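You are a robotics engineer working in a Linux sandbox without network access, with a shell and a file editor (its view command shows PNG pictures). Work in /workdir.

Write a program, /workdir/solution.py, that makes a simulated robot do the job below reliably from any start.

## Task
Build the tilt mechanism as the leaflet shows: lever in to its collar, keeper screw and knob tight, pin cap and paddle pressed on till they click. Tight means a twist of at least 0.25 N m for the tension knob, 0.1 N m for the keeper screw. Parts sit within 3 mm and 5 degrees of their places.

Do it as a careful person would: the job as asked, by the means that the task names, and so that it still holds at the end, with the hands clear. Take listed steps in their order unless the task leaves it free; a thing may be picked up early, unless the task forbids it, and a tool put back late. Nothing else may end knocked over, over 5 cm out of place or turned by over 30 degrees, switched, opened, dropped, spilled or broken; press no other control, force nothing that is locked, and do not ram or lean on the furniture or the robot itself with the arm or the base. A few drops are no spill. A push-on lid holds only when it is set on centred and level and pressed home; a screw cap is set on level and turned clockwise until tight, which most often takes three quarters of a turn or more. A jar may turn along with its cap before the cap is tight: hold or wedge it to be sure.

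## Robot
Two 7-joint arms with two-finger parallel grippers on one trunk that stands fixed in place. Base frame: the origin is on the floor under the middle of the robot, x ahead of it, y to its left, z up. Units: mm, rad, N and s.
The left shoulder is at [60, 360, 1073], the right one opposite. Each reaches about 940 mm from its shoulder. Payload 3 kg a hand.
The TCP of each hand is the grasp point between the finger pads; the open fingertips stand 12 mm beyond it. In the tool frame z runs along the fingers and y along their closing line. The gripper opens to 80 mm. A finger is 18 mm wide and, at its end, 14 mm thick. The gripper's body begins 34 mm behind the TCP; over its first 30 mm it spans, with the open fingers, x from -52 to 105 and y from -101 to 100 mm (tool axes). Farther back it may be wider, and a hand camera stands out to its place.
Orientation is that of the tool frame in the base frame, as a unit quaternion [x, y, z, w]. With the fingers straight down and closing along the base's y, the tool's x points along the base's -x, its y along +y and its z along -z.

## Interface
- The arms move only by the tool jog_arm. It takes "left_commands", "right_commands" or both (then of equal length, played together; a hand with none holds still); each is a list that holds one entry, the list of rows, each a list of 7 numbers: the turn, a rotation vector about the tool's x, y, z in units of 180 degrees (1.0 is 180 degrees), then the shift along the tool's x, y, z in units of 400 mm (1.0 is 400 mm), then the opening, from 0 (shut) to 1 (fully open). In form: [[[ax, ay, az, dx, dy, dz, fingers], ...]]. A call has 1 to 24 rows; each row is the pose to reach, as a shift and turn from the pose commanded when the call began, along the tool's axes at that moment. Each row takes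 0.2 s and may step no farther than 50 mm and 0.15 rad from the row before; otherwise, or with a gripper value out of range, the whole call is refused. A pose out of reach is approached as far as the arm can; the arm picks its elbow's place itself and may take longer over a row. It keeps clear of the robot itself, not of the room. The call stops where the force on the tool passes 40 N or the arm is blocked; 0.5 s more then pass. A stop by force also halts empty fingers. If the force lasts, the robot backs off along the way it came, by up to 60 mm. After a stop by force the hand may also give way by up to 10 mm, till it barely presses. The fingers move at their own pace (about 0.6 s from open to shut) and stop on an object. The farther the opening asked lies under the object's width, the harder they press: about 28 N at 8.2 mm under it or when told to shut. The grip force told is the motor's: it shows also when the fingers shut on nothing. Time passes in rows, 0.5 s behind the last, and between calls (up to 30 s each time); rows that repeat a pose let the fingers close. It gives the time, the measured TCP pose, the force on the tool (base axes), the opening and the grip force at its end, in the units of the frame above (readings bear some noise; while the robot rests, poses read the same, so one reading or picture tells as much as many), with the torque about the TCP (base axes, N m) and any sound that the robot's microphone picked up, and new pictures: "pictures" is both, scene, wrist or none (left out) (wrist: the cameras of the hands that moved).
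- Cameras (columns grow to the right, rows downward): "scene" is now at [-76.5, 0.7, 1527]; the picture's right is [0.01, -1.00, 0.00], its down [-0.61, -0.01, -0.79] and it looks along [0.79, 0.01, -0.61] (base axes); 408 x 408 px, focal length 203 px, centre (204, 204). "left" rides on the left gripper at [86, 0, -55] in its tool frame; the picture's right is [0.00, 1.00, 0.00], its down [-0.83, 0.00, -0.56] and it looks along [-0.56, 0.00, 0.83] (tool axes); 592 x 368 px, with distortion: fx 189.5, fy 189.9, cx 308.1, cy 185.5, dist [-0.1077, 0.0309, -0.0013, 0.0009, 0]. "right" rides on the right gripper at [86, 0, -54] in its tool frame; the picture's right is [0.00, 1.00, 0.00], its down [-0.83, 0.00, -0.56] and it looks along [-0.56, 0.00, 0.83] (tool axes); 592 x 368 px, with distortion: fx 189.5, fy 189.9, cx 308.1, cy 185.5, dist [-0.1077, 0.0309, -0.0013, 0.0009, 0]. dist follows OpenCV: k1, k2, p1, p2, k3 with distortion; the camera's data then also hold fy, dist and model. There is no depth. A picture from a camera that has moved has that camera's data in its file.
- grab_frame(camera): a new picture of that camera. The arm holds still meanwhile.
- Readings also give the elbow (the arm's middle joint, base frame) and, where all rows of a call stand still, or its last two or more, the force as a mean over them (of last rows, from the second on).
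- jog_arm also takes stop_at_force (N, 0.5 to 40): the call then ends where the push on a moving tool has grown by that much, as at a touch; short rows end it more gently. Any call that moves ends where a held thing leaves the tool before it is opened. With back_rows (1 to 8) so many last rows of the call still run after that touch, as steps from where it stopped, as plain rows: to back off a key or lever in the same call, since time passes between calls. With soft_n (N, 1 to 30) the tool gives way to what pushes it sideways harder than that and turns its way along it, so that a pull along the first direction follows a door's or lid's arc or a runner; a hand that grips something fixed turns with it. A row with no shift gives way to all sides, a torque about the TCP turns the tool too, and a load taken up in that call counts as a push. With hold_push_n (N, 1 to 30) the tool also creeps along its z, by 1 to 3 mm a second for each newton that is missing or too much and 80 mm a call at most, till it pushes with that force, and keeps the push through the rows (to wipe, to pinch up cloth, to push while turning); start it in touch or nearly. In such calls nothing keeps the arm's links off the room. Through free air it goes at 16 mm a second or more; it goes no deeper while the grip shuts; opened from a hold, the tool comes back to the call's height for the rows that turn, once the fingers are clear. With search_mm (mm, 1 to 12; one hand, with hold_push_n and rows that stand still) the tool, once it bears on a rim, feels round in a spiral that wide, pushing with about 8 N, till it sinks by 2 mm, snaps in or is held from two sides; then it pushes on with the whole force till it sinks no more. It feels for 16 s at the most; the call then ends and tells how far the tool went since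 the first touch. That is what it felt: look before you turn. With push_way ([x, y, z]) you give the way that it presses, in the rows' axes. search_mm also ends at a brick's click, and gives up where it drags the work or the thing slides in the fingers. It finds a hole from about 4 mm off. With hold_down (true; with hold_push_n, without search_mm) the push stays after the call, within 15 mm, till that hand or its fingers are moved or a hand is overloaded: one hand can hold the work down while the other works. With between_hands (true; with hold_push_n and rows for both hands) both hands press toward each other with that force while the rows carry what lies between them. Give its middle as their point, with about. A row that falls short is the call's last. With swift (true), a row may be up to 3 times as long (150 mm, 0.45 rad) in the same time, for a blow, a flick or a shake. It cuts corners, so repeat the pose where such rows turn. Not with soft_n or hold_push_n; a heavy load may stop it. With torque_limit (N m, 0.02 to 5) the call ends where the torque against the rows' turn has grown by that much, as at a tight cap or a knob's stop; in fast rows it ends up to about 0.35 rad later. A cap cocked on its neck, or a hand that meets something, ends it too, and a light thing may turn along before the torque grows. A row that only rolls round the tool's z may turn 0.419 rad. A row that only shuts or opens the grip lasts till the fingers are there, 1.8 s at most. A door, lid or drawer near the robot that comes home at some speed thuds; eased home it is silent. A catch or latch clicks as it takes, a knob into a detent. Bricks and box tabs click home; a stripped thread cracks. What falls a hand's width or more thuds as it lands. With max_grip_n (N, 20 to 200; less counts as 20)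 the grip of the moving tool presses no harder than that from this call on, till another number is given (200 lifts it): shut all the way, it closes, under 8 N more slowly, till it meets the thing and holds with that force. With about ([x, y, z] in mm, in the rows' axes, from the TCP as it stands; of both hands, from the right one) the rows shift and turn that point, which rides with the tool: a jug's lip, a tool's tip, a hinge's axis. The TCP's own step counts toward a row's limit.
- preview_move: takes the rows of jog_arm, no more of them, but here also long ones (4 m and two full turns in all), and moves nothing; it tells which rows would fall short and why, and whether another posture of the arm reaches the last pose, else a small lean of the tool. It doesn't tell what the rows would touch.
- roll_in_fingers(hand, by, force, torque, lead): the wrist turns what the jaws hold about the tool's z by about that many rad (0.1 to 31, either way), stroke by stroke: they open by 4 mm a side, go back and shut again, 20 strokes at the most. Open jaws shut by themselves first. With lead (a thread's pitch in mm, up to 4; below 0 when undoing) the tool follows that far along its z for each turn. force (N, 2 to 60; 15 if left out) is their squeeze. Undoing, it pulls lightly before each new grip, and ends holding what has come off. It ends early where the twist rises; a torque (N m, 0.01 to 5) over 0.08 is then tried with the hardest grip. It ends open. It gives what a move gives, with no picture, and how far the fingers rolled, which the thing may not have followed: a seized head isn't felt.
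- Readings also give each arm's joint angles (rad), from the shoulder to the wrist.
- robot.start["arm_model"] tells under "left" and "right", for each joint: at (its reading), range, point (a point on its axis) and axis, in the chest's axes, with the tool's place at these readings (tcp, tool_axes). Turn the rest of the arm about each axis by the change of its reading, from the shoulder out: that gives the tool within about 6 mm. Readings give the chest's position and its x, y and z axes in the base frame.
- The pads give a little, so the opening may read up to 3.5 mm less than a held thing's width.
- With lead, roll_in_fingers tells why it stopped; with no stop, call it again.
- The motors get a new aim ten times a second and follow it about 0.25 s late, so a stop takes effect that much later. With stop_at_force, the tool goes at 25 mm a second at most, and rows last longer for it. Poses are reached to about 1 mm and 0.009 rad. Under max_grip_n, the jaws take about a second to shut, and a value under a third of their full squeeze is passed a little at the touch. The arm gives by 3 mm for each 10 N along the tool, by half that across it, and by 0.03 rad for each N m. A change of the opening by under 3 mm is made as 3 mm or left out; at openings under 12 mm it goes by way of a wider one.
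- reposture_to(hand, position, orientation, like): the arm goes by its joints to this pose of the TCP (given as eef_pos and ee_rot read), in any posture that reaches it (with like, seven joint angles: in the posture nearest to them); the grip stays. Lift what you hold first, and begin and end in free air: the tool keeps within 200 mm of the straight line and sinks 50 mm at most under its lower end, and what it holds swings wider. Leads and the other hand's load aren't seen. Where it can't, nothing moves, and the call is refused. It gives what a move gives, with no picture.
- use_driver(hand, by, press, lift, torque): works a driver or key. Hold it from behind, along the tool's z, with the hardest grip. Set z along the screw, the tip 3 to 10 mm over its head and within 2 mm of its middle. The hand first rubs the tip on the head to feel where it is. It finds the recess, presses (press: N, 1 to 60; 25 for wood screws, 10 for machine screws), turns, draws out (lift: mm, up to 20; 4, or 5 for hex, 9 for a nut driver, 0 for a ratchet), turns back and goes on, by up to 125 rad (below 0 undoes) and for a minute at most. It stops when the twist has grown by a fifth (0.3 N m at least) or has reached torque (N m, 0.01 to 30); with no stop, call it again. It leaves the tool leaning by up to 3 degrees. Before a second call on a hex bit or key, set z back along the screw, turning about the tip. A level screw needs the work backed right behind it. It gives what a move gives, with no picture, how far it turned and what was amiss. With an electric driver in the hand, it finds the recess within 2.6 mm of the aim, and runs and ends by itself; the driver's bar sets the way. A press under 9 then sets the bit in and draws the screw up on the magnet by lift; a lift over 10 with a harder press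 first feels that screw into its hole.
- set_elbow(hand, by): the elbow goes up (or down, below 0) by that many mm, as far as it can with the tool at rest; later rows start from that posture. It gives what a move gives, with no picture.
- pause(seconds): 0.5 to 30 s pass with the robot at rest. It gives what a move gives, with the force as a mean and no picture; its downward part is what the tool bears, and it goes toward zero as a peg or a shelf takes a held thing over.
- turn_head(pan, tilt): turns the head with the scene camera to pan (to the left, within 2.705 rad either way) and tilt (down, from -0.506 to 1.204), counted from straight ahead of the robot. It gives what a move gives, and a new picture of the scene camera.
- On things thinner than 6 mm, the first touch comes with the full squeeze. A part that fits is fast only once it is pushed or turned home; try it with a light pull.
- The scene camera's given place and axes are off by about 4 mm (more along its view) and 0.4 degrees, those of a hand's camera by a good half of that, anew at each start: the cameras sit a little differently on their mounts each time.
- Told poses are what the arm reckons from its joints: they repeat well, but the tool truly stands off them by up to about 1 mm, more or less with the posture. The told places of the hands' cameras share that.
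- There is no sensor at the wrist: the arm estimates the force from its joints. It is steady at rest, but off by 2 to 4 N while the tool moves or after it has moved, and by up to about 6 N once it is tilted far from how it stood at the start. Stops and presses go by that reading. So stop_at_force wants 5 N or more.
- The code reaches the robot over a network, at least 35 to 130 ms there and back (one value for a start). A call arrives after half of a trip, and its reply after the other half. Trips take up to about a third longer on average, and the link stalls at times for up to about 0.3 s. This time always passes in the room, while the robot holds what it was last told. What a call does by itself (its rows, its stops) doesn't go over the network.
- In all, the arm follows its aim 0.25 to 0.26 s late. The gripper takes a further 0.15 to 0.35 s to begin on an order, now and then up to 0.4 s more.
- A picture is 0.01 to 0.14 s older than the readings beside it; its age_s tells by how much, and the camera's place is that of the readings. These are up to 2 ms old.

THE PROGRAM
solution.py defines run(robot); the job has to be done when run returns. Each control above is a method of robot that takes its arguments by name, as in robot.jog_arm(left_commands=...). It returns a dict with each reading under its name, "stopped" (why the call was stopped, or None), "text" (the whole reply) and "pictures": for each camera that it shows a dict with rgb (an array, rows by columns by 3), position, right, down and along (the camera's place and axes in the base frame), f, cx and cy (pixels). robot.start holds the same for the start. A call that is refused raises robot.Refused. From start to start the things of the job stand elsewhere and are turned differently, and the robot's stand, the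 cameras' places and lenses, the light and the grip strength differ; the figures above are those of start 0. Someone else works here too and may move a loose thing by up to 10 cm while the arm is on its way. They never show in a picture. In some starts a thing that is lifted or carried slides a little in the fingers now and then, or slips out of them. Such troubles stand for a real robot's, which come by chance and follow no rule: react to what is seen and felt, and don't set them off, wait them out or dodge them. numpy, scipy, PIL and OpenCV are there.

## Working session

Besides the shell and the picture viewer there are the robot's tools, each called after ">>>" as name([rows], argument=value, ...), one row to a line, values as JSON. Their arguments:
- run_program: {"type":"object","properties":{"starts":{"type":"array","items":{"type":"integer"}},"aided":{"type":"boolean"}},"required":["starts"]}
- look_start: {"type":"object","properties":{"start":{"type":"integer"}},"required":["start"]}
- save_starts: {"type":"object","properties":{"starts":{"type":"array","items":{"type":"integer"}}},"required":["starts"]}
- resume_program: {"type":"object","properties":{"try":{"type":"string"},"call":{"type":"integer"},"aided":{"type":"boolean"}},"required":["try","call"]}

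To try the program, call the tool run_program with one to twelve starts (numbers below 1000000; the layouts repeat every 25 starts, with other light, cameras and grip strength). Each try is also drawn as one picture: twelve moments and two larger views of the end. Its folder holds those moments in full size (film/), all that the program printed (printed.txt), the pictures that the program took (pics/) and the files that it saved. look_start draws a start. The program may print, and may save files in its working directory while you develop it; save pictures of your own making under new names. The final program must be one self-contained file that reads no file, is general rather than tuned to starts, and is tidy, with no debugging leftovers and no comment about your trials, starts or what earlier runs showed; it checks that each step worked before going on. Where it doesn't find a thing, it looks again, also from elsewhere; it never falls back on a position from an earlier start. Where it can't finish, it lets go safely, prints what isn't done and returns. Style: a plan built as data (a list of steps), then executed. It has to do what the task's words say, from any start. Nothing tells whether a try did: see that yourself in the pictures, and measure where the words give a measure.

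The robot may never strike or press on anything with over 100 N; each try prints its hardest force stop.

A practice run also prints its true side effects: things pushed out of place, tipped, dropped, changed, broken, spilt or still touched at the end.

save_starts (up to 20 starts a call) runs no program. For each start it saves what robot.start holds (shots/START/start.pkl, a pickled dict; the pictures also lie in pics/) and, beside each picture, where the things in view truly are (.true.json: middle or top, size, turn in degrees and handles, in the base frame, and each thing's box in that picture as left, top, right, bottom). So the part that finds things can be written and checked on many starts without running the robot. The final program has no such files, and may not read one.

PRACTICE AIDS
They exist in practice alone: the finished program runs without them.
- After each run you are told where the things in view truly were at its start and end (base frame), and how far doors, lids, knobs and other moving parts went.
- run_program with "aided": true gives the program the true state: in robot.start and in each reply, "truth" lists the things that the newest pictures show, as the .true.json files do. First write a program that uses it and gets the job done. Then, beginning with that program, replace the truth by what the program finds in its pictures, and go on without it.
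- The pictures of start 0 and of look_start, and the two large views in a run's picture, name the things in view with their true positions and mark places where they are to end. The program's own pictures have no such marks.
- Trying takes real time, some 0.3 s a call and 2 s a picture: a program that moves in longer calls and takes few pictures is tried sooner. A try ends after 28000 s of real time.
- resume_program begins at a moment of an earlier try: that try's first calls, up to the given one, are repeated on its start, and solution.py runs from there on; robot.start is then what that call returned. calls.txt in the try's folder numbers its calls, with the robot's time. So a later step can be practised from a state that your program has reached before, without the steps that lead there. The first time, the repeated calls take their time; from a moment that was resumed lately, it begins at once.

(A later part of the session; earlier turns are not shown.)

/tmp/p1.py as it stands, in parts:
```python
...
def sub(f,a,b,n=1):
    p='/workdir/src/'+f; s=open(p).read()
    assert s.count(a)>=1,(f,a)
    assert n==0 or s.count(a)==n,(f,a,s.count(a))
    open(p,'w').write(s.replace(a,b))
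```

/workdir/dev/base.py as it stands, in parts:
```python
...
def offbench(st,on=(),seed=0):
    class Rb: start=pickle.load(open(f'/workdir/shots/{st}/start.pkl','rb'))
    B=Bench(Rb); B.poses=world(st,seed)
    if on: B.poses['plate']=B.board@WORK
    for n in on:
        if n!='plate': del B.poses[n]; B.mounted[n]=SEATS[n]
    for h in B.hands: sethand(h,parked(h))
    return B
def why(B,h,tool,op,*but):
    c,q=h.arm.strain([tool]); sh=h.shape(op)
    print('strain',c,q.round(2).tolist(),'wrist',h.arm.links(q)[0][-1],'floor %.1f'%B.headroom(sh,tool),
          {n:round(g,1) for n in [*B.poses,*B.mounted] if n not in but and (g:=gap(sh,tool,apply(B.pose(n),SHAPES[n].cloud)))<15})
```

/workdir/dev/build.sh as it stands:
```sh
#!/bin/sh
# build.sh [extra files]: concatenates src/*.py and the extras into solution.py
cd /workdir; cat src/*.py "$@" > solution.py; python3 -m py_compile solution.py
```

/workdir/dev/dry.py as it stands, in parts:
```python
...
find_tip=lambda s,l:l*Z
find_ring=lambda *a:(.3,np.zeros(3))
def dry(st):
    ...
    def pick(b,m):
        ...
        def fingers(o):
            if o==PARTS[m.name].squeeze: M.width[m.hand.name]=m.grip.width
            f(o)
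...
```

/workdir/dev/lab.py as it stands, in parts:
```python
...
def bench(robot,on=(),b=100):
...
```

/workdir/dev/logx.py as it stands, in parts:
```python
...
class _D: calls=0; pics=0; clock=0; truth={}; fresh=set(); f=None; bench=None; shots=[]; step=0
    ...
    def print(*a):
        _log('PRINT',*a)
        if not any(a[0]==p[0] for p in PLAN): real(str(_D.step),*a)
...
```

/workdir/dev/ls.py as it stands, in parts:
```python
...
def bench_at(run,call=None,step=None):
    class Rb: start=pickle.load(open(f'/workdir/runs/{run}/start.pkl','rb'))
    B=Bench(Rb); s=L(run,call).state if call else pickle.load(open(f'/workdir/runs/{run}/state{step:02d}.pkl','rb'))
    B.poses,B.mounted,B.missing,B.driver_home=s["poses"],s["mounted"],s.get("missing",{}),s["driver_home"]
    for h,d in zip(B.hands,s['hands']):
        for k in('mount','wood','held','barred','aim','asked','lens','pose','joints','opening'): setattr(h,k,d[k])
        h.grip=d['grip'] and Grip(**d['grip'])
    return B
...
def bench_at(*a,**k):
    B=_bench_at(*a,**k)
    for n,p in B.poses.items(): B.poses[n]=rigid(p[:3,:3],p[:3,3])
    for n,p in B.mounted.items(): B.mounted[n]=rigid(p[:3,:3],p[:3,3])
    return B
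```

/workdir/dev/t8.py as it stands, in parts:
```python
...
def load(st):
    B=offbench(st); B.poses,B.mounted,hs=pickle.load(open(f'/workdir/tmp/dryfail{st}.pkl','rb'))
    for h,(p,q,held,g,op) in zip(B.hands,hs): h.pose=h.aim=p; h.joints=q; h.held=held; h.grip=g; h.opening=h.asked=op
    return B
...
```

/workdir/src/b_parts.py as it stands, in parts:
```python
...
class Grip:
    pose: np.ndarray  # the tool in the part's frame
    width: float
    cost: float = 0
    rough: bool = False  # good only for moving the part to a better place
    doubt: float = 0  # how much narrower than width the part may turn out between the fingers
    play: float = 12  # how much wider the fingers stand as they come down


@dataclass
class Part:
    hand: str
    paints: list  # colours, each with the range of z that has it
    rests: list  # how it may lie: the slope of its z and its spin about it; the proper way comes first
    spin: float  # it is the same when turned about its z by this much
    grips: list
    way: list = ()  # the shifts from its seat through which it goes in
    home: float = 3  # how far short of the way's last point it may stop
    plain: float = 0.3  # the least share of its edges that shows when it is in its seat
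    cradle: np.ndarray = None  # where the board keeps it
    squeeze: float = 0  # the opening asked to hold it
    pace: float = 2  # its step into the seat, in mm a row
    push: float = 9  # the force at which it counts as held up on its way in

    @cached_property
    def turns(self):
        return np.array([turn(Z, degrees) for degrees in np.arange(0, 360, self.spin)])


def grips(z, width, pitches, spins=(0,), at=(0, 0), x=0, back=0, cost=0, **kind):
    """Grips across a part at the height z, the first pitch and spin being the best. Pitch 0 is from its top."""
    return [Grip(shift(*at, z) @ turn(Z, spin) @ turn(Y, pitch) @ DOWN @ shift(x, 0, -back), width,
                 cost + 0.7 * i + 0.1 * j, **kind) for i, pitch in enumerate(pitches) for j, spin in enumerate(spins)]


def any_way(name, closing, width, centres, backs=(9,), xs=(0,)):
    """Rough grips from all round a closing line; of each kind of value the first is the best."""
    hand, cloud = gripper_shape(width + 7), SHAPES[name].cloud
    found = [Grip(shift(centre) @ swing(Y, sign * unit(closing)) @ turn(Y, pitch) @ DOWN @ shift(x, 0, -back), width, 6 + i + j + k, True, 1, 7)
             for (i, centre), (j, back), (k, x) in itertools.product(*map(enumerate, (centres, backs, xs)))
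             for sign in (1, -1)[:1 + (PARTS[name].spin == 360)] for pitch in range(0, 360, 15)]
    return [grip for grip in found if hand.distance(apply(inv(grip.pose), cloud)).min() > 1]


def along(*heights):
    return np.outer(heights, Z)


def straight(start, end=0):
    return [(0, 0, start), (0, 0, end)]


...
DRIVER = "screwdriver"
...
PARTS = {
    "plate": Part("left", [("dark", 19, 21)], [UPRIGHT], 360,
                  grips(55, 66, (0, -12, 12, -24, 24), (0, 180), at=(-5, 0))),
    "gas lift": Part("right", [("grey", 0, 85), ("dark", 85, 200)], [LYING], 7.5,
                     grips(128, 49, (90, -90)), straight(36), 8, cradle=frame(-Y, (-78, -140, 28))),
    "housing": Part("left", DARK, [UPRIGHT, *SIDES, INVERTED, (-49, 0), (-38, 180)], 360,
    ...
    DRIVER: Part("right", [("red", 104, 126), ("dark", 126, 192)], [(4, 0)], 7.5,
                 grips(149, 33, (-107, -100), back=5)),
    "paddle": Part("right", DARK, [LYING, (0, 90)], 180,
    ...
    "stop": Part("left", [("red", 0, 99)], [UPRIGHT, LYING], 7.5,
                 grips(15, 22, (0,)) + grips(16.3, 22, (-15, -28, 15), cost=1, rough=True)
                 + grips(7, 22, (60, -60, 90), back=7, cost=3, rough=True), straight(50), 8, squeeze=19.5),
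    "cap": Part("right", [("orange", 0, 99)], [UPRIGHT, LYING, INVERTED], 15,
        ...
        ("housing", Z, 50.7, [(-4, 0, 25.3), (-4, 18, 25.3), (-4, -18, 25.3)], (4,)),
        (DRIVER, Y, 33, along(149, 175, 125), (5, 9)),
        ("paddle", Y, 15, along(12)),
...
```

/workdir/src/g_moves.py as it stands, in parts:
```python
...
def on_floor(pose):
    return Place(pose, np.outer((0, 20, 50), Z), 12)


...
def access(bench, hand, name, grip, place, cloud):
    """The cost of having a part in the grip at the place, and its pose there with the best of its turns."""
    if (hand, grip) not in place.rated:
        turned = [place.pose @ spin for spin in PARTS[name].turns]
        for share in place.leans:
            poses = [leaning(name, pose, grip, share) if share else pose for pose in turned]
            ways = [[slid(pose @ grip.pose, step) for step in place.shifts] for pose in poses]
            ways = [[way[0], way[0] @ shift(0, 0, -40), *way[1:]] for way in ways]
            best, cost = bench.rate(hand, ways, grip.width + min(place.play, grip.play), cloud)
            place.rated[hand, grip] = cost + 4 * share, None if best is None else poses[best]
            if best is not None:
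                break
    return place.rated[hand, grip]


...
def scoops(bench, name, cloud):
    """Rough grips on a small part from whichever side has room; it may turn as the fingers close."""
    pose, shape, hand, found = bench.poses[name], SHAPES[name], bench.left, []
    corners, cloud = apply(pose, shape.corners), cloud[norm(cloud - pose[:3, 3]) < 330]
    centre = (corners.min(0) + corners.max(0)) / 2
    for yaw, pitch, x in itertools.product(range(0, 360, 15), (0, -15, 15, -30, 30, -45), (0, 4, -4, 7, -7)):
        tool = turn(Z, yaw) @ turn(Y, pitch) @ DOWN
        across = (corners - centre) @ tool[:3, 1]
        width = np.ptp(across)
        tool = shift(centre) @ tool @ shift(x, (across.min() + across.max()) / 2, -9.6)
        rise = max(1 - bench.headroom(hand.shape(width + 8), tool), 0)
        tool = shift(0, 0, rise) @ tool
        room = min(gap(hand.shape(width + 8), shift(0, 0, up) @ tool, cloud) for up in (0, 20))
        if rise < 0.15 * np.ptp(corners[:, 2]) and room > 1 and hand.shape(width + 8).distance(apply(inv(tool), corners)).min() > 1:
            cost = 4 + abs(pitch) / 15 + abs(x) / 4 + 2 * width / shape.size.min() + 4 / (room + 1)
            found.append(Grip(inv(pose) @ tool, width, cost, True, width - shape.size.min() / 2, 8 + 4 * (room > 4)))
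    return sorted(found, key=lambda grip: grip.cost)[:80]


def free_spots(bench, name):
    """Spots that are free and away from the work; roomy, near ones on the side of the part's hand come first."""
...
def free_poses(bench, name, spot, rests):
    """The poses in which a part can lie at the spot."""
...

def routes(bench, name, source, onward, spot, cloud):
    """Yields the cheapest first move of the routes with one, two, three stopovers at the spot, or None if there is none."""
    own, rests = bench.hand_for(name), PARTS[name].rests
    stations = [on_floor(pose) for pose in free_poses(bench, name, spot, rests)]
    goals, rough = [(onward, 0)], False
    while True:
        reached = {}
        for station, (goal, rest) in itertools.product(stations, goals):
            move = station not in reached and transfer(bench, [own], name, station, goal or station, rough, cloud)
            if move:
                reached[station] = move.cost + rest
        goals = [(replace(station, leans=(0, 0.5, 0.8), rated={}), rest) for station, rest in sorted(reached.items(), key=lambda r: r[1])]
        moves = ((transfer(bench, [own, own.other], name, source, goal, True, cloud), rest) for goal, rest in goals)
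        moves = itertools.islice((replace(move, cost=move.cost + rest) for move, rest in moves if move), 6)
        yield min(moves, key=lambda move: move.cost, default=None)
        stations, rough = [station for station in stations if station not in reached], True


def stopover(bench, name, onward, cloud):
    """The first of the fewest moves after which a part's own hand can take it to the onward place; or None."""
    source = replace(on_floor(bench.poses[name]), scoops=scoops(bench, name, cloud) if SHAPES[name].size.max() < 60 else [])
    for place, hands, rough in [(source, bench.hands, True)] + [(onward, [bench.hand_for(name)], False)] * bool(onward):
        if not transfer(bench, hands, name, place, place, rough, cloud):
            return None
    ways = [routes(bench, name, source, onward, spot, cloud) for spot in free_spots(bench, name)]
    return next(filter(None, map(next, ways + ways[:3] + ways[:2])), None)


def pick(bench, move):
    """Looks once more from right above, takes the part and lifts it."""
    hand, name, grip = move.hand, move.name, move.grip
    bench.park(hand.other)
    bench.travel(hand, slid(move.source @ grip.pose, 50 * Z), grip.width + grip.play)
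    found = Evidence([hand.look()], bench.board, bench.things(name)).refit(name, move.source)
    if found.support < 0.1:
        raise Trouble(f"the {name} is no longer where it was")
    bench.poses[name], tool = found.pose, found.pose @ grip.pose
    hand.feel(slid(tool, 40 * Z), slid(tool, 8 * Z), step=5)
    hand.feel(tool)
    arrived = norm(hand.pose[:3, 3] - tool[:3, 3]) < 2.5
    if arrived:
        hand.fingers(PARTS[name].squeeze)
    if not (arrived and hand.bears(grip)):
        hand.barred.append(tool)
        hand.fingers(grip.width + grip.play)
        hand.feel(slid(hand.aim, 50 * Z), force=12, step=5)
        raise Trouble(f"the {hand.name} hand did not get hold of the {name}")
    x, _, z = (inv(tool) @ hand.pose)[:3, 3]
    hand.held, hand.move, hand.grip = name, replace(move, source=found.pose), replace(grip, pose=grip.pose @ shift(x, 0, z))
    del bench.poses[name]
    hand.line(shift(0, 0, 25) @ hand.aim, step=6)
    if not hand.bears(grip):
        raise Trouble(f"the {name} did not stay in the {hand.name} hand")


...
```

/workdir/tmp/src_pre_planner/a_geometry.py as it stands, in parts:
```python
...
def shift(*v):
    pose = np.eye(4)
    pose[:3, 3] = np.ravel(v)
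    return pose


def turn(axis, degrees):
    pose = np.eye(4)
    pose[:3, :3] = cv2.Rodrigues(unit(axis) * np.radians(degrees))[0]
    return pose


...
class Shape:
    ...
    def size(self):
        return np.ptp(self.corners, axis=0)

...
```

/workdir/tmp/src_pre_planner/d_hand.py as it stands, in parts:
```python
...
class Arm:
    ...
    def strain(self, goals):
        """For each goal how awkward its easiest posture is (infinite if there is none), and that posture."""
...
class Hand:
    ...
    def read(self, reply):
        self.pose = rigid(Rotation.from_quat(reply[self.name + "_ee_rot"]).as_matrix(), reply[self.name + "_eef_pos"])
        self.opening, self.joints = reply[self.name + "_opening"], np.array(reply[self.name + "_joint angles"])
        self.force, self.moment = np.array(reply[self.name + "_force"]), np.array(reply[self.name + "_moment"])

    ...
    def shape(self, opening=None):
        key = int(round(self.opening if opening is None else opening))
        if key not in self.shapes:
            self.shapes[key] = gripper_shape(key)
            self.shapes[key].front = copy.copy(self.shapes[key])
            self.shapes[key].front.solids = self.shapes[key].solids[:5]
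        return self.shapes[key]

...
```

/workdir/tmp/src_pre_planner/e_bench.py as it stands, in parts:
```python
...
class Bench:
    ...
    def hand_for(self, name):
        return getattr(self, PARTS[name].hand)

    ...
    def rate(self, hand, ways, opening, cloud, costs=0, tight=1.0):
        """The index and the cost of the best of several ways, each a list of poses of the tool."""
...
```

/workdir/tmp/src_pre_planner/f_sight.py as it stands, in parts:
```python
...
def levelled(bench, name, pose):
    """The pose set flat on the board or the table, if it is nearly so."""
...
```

```bash
cd /workdir; cat > /tmp/e5.py <<'E'
exec(open('/tmp/p1.py').read())
sub('b_parts.py','''    squeeze: float = 0  # the opening asked to hold it
''','')
sub('b_parts.py','''    play: float = 12  # how much wider the fingers stand as they come down
''','''    play: float = 12  # how much wider the fingers stand as they come down
    squeeze: float = 0  # the opening asked to hold the part
''')
sub('b_parts.py','''grips(15, 22, (0,)) + grips(16.3, 22, (-15, -28, 15), cost=1, rough=True)
                 + grips(7, 22, (60, -60, 90), back=7, cost=3, rough=True), straight(50), 8, squeeze=19.5),''','''grips(15, 22, (0,), squeeze=19.5) + grips(16.3, 22, (-15, -28, 15), cost=1, rough=True, squeeze=19.5)
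                 + grips(7, 22, (60, -60, 90), back=7, cost=3, rough=True, squeeze=19.5), straight(50), 8),''')
sub('b_parts.py','True, 1, 7)','True, 2, 7)')
sub('g_moves.py','PARTS[name].squeeze','grip.squeeze')
E
python3 /tmp/e5.py; sed -i 's/o==PARTS\[m.name\].squeeze/o==m.grip.squeeze/' dev/dry.py; export OMP_NUM_THREADS=1; cat dev/dryall.sh; timeout 500 python3 dev/dry.py -v 0 2>&1 | cut -c1-200 | tail -30
```

```text
cd /workdir; export OMP_NUM_THREADS=1 OPENBLAS_NUM_THREADS=1
echo ${@:-$(seq 0 19)} | tr ' ' '\n' | xargs -P2 -n1 python3 dev/dry.py 2>&1 | sed 's/ calls [0-9]*//; s/ short 0//; s/ | paddle:r g[12] c[0-9.]*//; s/pin:l g2 c[0-9.]*//' | sort -n
bring the plate within reach of both hands    sim   30 cpu  1.2 ['plate:l g0 c-0.0']
calibrate the hand cameras on the plate       sim   34 cpu  2.8 []
set the rubber stop on its peg                sim   39 cpu  2.0 ['stop:l g0 c1.2']
lower the housing between the cheeks          sim   40 cpu  1.6 ['housing:l g11 c2.7']
push the pivot pin through                    sim   50 cpu  1.7 ['pin:l g1 c3.2']
press the pin cap on                          sim   95 cpu  3.4 ['cap:r g0 c2.4']
set the spring over the stud                  sim   45 cpu  2.0 ['spring:l g0 c0.3']
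set the sleeve over the spring                sim   73 cpu  4.3 ['sleeve:l g0 c-0.2', 'sleeve:l g0 c0.3']
lay the washer on the spring                  sim   39 cpu  1.9 ['washer:l g0 c1.7']
screw the tension knob on tight               sim  202 cpu  1.5 ['knob:l g0 c-0.1']
push the lever in to its collar               sim   49 cpu  1.8 ['lever:r g0 c0.7']
set the keeper over the lever                 sim   45 cpu  1.7 ['keeper:r g0 c2.3']
set the keeper screw in its hole              sim   96 cpu  4.2 ['screw:r g55 c8.0', 'screw:r g0 c1.0']
tighten the keeper screw                      sim  205 cpu  1.7 ['screwdriver:r g0 c0.8']
put the screwdriver back                      sim   42 cpu  1.1 []
press the paddle on                           sim   83 cpu  2.3 ['paddle:r g2 c1.5']
stand the gas lift in the socket              sim   45 cpu  3.1 ['gas lift:r g0 c0.5']
take the hands away                           sim    6 cpu  0.1 []
0 sim 1218 calls 516 pics 109 cpu 38 short 0 
```

```bash
cd /workdir; cat > /tmp/e6.py <<'E'
exec(open('/tmp/p1.py').read())
sub('b_parts.py','width, 6 + i + j + k,','width, 7 + i + j + k,')
sub('g_moves.py','cost = 4 + abs(pitch) / 15 + abs(x) / 4 + 2 * width / shape.size.min() + 4 / (room + 1)','cost = 2 + abs(pitch) / 15 + abs(x) / 4 + 2 * width / shape.size.min() + 4 / (room + 1)')
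sub('g_moves.py','''            best, cost = bench.rate(hand, ways, grip.width + min(place.play, grip.play), cloud)''','''            slant = [grip.rough * 2 * (1 + way[0][2, 2] + 2 * abs(way[0][2, 1])) for way in ways]
            best, cost = bench.rate(hand, ways, grip.width + min(place.play, grip.play), cloud, slant)''')
E
python3 /tmp/e6.py; (sh dev/dryall.sh > /tmp/dryall.txt 2>&1; echo done >> /tmp/dryall.txt) & sleep 560; cat /tmp/dryall.txt | cut -c1-230
```

```text
0 sim 1235 pics 109 cpu 39 housing:l g11 c2.7 | screw:r g999 c6.0
1 sim 837 pics 88 cpu 32  | screw:r g999 c5.8 | FAIL tighten the keeper screw: there is no way to take the screwdriver
2 sim 782 pics 79 cpu 29 FAIL tighten the keeper screw: there is no way to take the screwdriver
3 sim 1187 pics 104 cpu 37 pin:l g177 c9.9 | 
4 sim 1273 pics 113 cpu 43 short 2 stop:l g3 c2.5 | pin:l g177 c10.1 |  | screw:r g7 c11.7 | screwdriver:r g0 c8.9
5 sim 1275 pics 113 cpu 44 plate:l g3 c0.9 |  | screw:r g999 c9.5
6 sim 1211 pics 108 cpu 40 
7 sim 471 pics 69 cpu 48 pin:l g171 c10.7 |  | cap:r g2 c13.1 | cap:r g999 c10.5 | cap:r g999 c10.5 | cap:r g999 c10.5 | cap:r g999 c10.5 | cap:r g999 c10.5 | FAIL press the pin cap on: there is no way to take the cap
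8 sim 1264 pics 114 cpu 51 pin:l g170 c10.5 |  | cap:r g2 c19.3 | cap:r g999 c14.8 | cap:r g4 c9.8 | screwdriver:r g0 c8.7
9 sim 422 pics 63 cpu 40 cap:r g2 c18.0 | cap:r g999 c13.4 | cap:r g999 c13.1 | cap:r g999 c13.1 | cap:r g999 c13.1 | cap:r g999 c13.1 | FAIL press the pin cap on: there is no way to take the cap
10 sim 1306 pics 113 cpu 48 pin:l g171 c10.6 |  | screw:r g999 c5.4
11 sim 1281 pics 108 cpu 44 short 3 plate:l g2 c0.6
12 sim 1264 pics 113 cpu 49 stop:l g30 c9.0 |  | screw:r g999 c8.1
13 sim 1188 pics 104 cpu 39 plate:l g3 c1.1 | 
14 sim 1194 pics 108 cpu 38 
15 sim 1254 pics 113 cpu 44 pin:l g171 c10.5 |  | keeper:r g5 c3.6 | screw:r g999 c6.2
16 sim 1191 pics 104 cpu 48 
17 sim 1232 pics 109 cpu 45  | screw:r g1 c6.7
18 sim 435 pics 63 cpu 45 cap:r g2 c12.1 | cap:r g999 c10.5 | cap:r g999 c10.5 | cap:r g999 c10.5 | cap:r g999 c10.5 | cap:r g999 c10.5 | FAIL press the pin cap on: there is no way to take the cap
19 sim 1193 pics 104 cpu 37 screwdriver:r g0 c8.7
done
```

```bash
cd /workdir; export OMP_NUM_THREADS=1; grep -h "PICK screwdriver" runs/031_start*/log.txt | cut -c1-110; python3 - <<'E'
exec(open('/workdir/dev/base.py').read())
for st in (1,2,4):
    B=offbench(st,['plate','stop','housing','pin','cap','spring','sleeve','washer','knob','lever','keeper','screw'])
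    p=levelled(B,DRIVER,B.poses[DRIVER]); B.poses[DRIVER]=p; print(st,p[:3,3],p[:3,2].round(3).tolist())
    for sp in (0,7.5,-7.5,15,-15):
        g=PARTS[DRIVER].grips[0]; t=p@turn(Z,sp)@g.pose
        if t[2,2]<0: print(sp,t[:3,3],end=' '); why(B,B.right,t,45,DRIVER); print('    up',B.right.arm.strain([shift(0,0,50)@t])[0])
for r in ('031_start1','031_start2'):
    B=bench_at(r,step=14) if 0 else None
    s=pickle.load(open(f'/workdir/runs/{r}/state14.pkl','rb')); p=s['poses'][DRIVER]; print(r,p[:3,3],p[:3,2].round(3).tolist(),s['truth'][DRIVER])
E
```

```text
 403  944.6   PICK screwdriver right grip 0 cost 0.8 to [832.7, -351.9, 758.9]
 450 1011.7   PICK screwdriver right grip 0 cost 1.0 to [822.4, -237.4, 758.9]
 371  886.8   PICK screwdriver right grip 0 cost 1.7 to [845.4, -251.8, 758.9]
 447 1039.3   PICK screwdriver right grip 0 cost 0.9 to [837.0, -360.8, 758.9]
 430 1013.5   PICK screwdriver right grip 0 cost 0.9 to [833.9, -302.2, 758.9]
 456 1048.1   PICK screwdriver right grip 0 cost 0.8 to [831.3, -352.1, 758.9]
 445 1022.9   PICK screwdriver right grip 0 cost 0.9 to [833.0, -303.9, 758.9]
1 [ 838.  -232.8  751.6] [0.0, 0.998, 0.07]
0 [838.  -85.9 766.7] strain [inf] [[0.16, 1.46, 0.36, 0.54, 0.01, 1.07, -1.39]] wrist [ 745.  -176.4  954. ] floor 2.8 {}
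    up [3.7]
7.5 [838.6 -85.9 766.7] strain [inf] [[0.14, 1.45, 0.39, 0.54, -0.0, 1.17, -1.36]] wrist [ 748.4 -183.8  962.6] floor -1.8 {}
    up [inf]
-7.5 [837.4 -85.9 766.7] strain [0.5] [[0.24, 1.28, 0.1, 0.87, 0.32, 0.79, -1.53]] wrist [ 724.6 -162.7  945.4] floor -1.8 {'board': np.float64(13.3), 'paddle': np.float64(11.1)}
    up [0.4]
15 [839.2 -85.9 766.5] strain [inf] [[0.12, 1.45, 0.42, 0.54, -0.0, 1.26, -1.33]] wrist [ 751.2 -191.2  968.7] floor -6.3 {'surroundings': np.float64(11.8)}
    up [inf]
-15 [836.8 -85.9 766.5] strain [0.4] [[0.25, 1.19, 0.11, 1.07, 0.35, 0.55, -1.6]] wrist [ 700.4 -155.6  931.3] floor -6.3 {'board': np.float64(7.6), 'gas lift': np.float64(13.4), 'paddle': np.float64(2.6)}
    up [0.3]
2 [ 840.  -253.8  751.6] [0.0, 0.998, 0.07]
0 [ 840.  -106.9  766.7] strain [inf] [[0.13, 1.46, 0.35, 0.54, 0.02, 1.08, -1.41]] wrist [ 749.5 -194.6  955. ] floor 2.8 {}
    up [2.1]
7.5 [ 840.6 -106.9  766.7] strain [inf] [[0.11, 1.45, 0.39, 0.54, 0.0, 1.18, -1.38]] wrist [ 752.6 -201.8  963.5] floor -1.8 {}
    up [inf]
-7.5 [ 839.4 -106.9  766.7] strain [0.4] [[0.22, 1.25, 0.1, 0.91, 0.33, 0.79, -1.56]] wrist [ 726.3 -180.8  946.5] floor -1.8 {'board': np.float64(13.3), 'paddle': np.float64(12.2)}
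    up [0.4]
15 [ 841.2 -106.9  766.5] strain [inf] [[0.1, 1.44, 0.41, 0.54, 0.0, 1.28, -1.35]] wrist [ 755.1 -208.8  969.5] floor -6.3 {'surroundings': np.float64(11.8)}
    up [inf]
-15 [ 838.8 -106.9  766.5] strain [0.4] [[0.22, 1.18, 0.11, 1.1, 0.37, 0.55, -1.64]] wrist [ 702.3 -173.3  932.5] floor -6.3 {'board': np.float64(7.6), 'gas lift': np.float64(13.4), 'paddle': np.float64(4.4)}
    up [0.3]
4 [ 837.  -251.8  751.6] [0.0, 0.998, 0.07]
0 [ 837.  -104.9  766.7] strain [4.4] [[0.19, 1.44, 0.17, 0.54, 0.21, 1.09, -1.45]] wrist [ 748.3 -188.8  956.2] floor 2.8 {'paddle': np.float64(14.5)}
    up [1.4]
7.5 [ 837.6 -104.9  766.7] strain [inf] [[0.12, 1.45, 0.39, 0.54, -0.0, 1.19, -1.38]] wrist [ 752.  -199.6  963.4] floor -1.8 {}
    up [inf]
-7.5 [ 836.4 -104.9  766.7] strain [0.4] [[0.22, 1.24, 0.1, 0.94, 0.34, 0.77, -1.57]] wrist [ 723.3 -178.5  946.5] floor -1.8 {'board': np.float64(13.3), 'paddle': np.float64(12.4)}
    up [0.4]
15 [ 838.2 -104.9  766.5] strain [inf] [[0.1, 1.44, 0.41, 0.54, -0.0, 1.28, -1.35]] wrist [ 754.6 -206.7  969.4] floor -6.3 {'surroundings': np.float64(11.8)}
    up [inf]
-15 [ 835.8 -104.9  766.5] strain [0.3] [[0.22, 1.17, 0.11, 1.12, 0.37, 0.54, -1.64]] wrist [ 699.3 -171.1  932.5] floor -6.3 {'board': np.float64(7.6), 'gas lift': np.float64(13.4), 'paddle': np.float64(5.3)}
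    up [0.3]
031_start1 [ 822.3 -236.8  758.9] [0.033, 0.999, 0.04] {'name': 'cross screwdriver', 'centre': [827.0, -135.0, 764.0], 'size': [204.0, 34.0, 31.0], 'yaw': -91.0, 'tilt': 0, 'foot_top_z': [749.0, 780.0], 'handles': [[828.0, -78.0, 764.0]]}
031_start2 [ 844.4 -250.9  758.9] [0.01, 0.999, 0.04] {'name': 'cross screwdriver', 'centre': [847.0, -149.0, 764.0], 'size': [204.0, 34.0, 31.0], 'yaw': -89.0, 'tilt': 0, 'foot_top_z': [749.0, 780.0], 'handles': [[846.0, -92.0, 764.0]]}
```

```bash
cd /workdir; cat > /tmp/e7.py <<'E'
exec(open('/tmp/p1.py').read())
sub('b_parts.py','grips(149, 33, (-107, -100), back=5)','grips(149, 33, (-107, -100), back=8)')
sub('b_parts.py','along(149, 175, 125), (5, 9)','along(149, 175, 125), (8, 3)')
sub('g_moves.py','''def routes(bench, name, source, onward, spot, cloud):
    """Yields the cheapest first move of the routes with one, two, three stopovers at the spot, or None if there is none."""
    own, rests = bench.hand_for(name), PARTS[name].rests
    stations = [on_floor(pose) for pose in free_poses(bench, name, spot, rests)]
    goals, rough = [(onward, 0)], False
''','''def routes(bench, name, source, onward, poses, cloud):
    """Yields the cheapest first move of the routes that stop over at one, two, three of the poses; None where there is none."""
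    own, stations, goals, rough = bench.hand_for(name), [on_floor(pose) for pose in poses], [(onward, 0)], False
''')
sub('g_moves.py','''    ways = [routes(bench, name, source, onward, spot, cloud) for spot in free_spots(bench, name)]
    return next(filter(None, map(next, ways + ways[:3] + ways[:2])), None)
''','''    proper, others = ([routes(bench, name, source, onward, free_poses(bench, name, spot, rests), cloud) for spot in free_spots(bench, name)]
                      for rests in (PARTS[name].rests[:1], PARTS[name].rests))
    return next(filter(None, map(next, proper + others[:3] * 3)), None)
''')
s=open('/workdir/dev/dry.py').read()
s=s.replace("find_ring=lambda","open_end=lambda b,s,p:p\nfind_ring=lambda")
open('/workdir/dev/dry.py','w').write(s)
E
python3 /tmp/e7.py; timeout 560 sh dev/dryall.sh 1 2 4 7 8 9 18 12 3 19 | cut -c1-230
```

```text
1 sim 1206 pics 109 cpu 37  | screw:r g999 c5.8
2 sim 1154 pics 100 cpu 34 paddle:r g2 c1.5
3 sim 1188 pics 104 cpu 37 pin:l g177 c9.9 | 
4 sim 1273 pics 113 cpu 42 stop:l g3 c2.5 | pin:l g177 c10.1 |  | screw:r g7 c11.7
7 sim 1230 pics 112 cpu 44 short 3 pin:l g171 c10.7 | 
8 sim 1214 pics 108 cpu 39 pin:l g170 c10.5 | 
9 sim 1208 pics 108 cpu 38 paddle:r g2 c1.6
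12 sim 1265 pics 113 cpu 48 stop:l g30 c9.0 |  | screw:r g999 c8.1
18 sim 1264 pics 117 cpu 44 screw:r g999 c4.9
19 sim 1194 pics 104 cpu 36 paddle:r g2 c1.6
```

```bash
cd /workdir; rm -f tmp/cfg.json; sh dev/build.sh dev/logx.py; rm -rf tmp/src_032; cp -r src tmp/src_032; df -h /workdir | tail -1
```

```text
/dev/vda        252G  4.9G   77G   6% /
```

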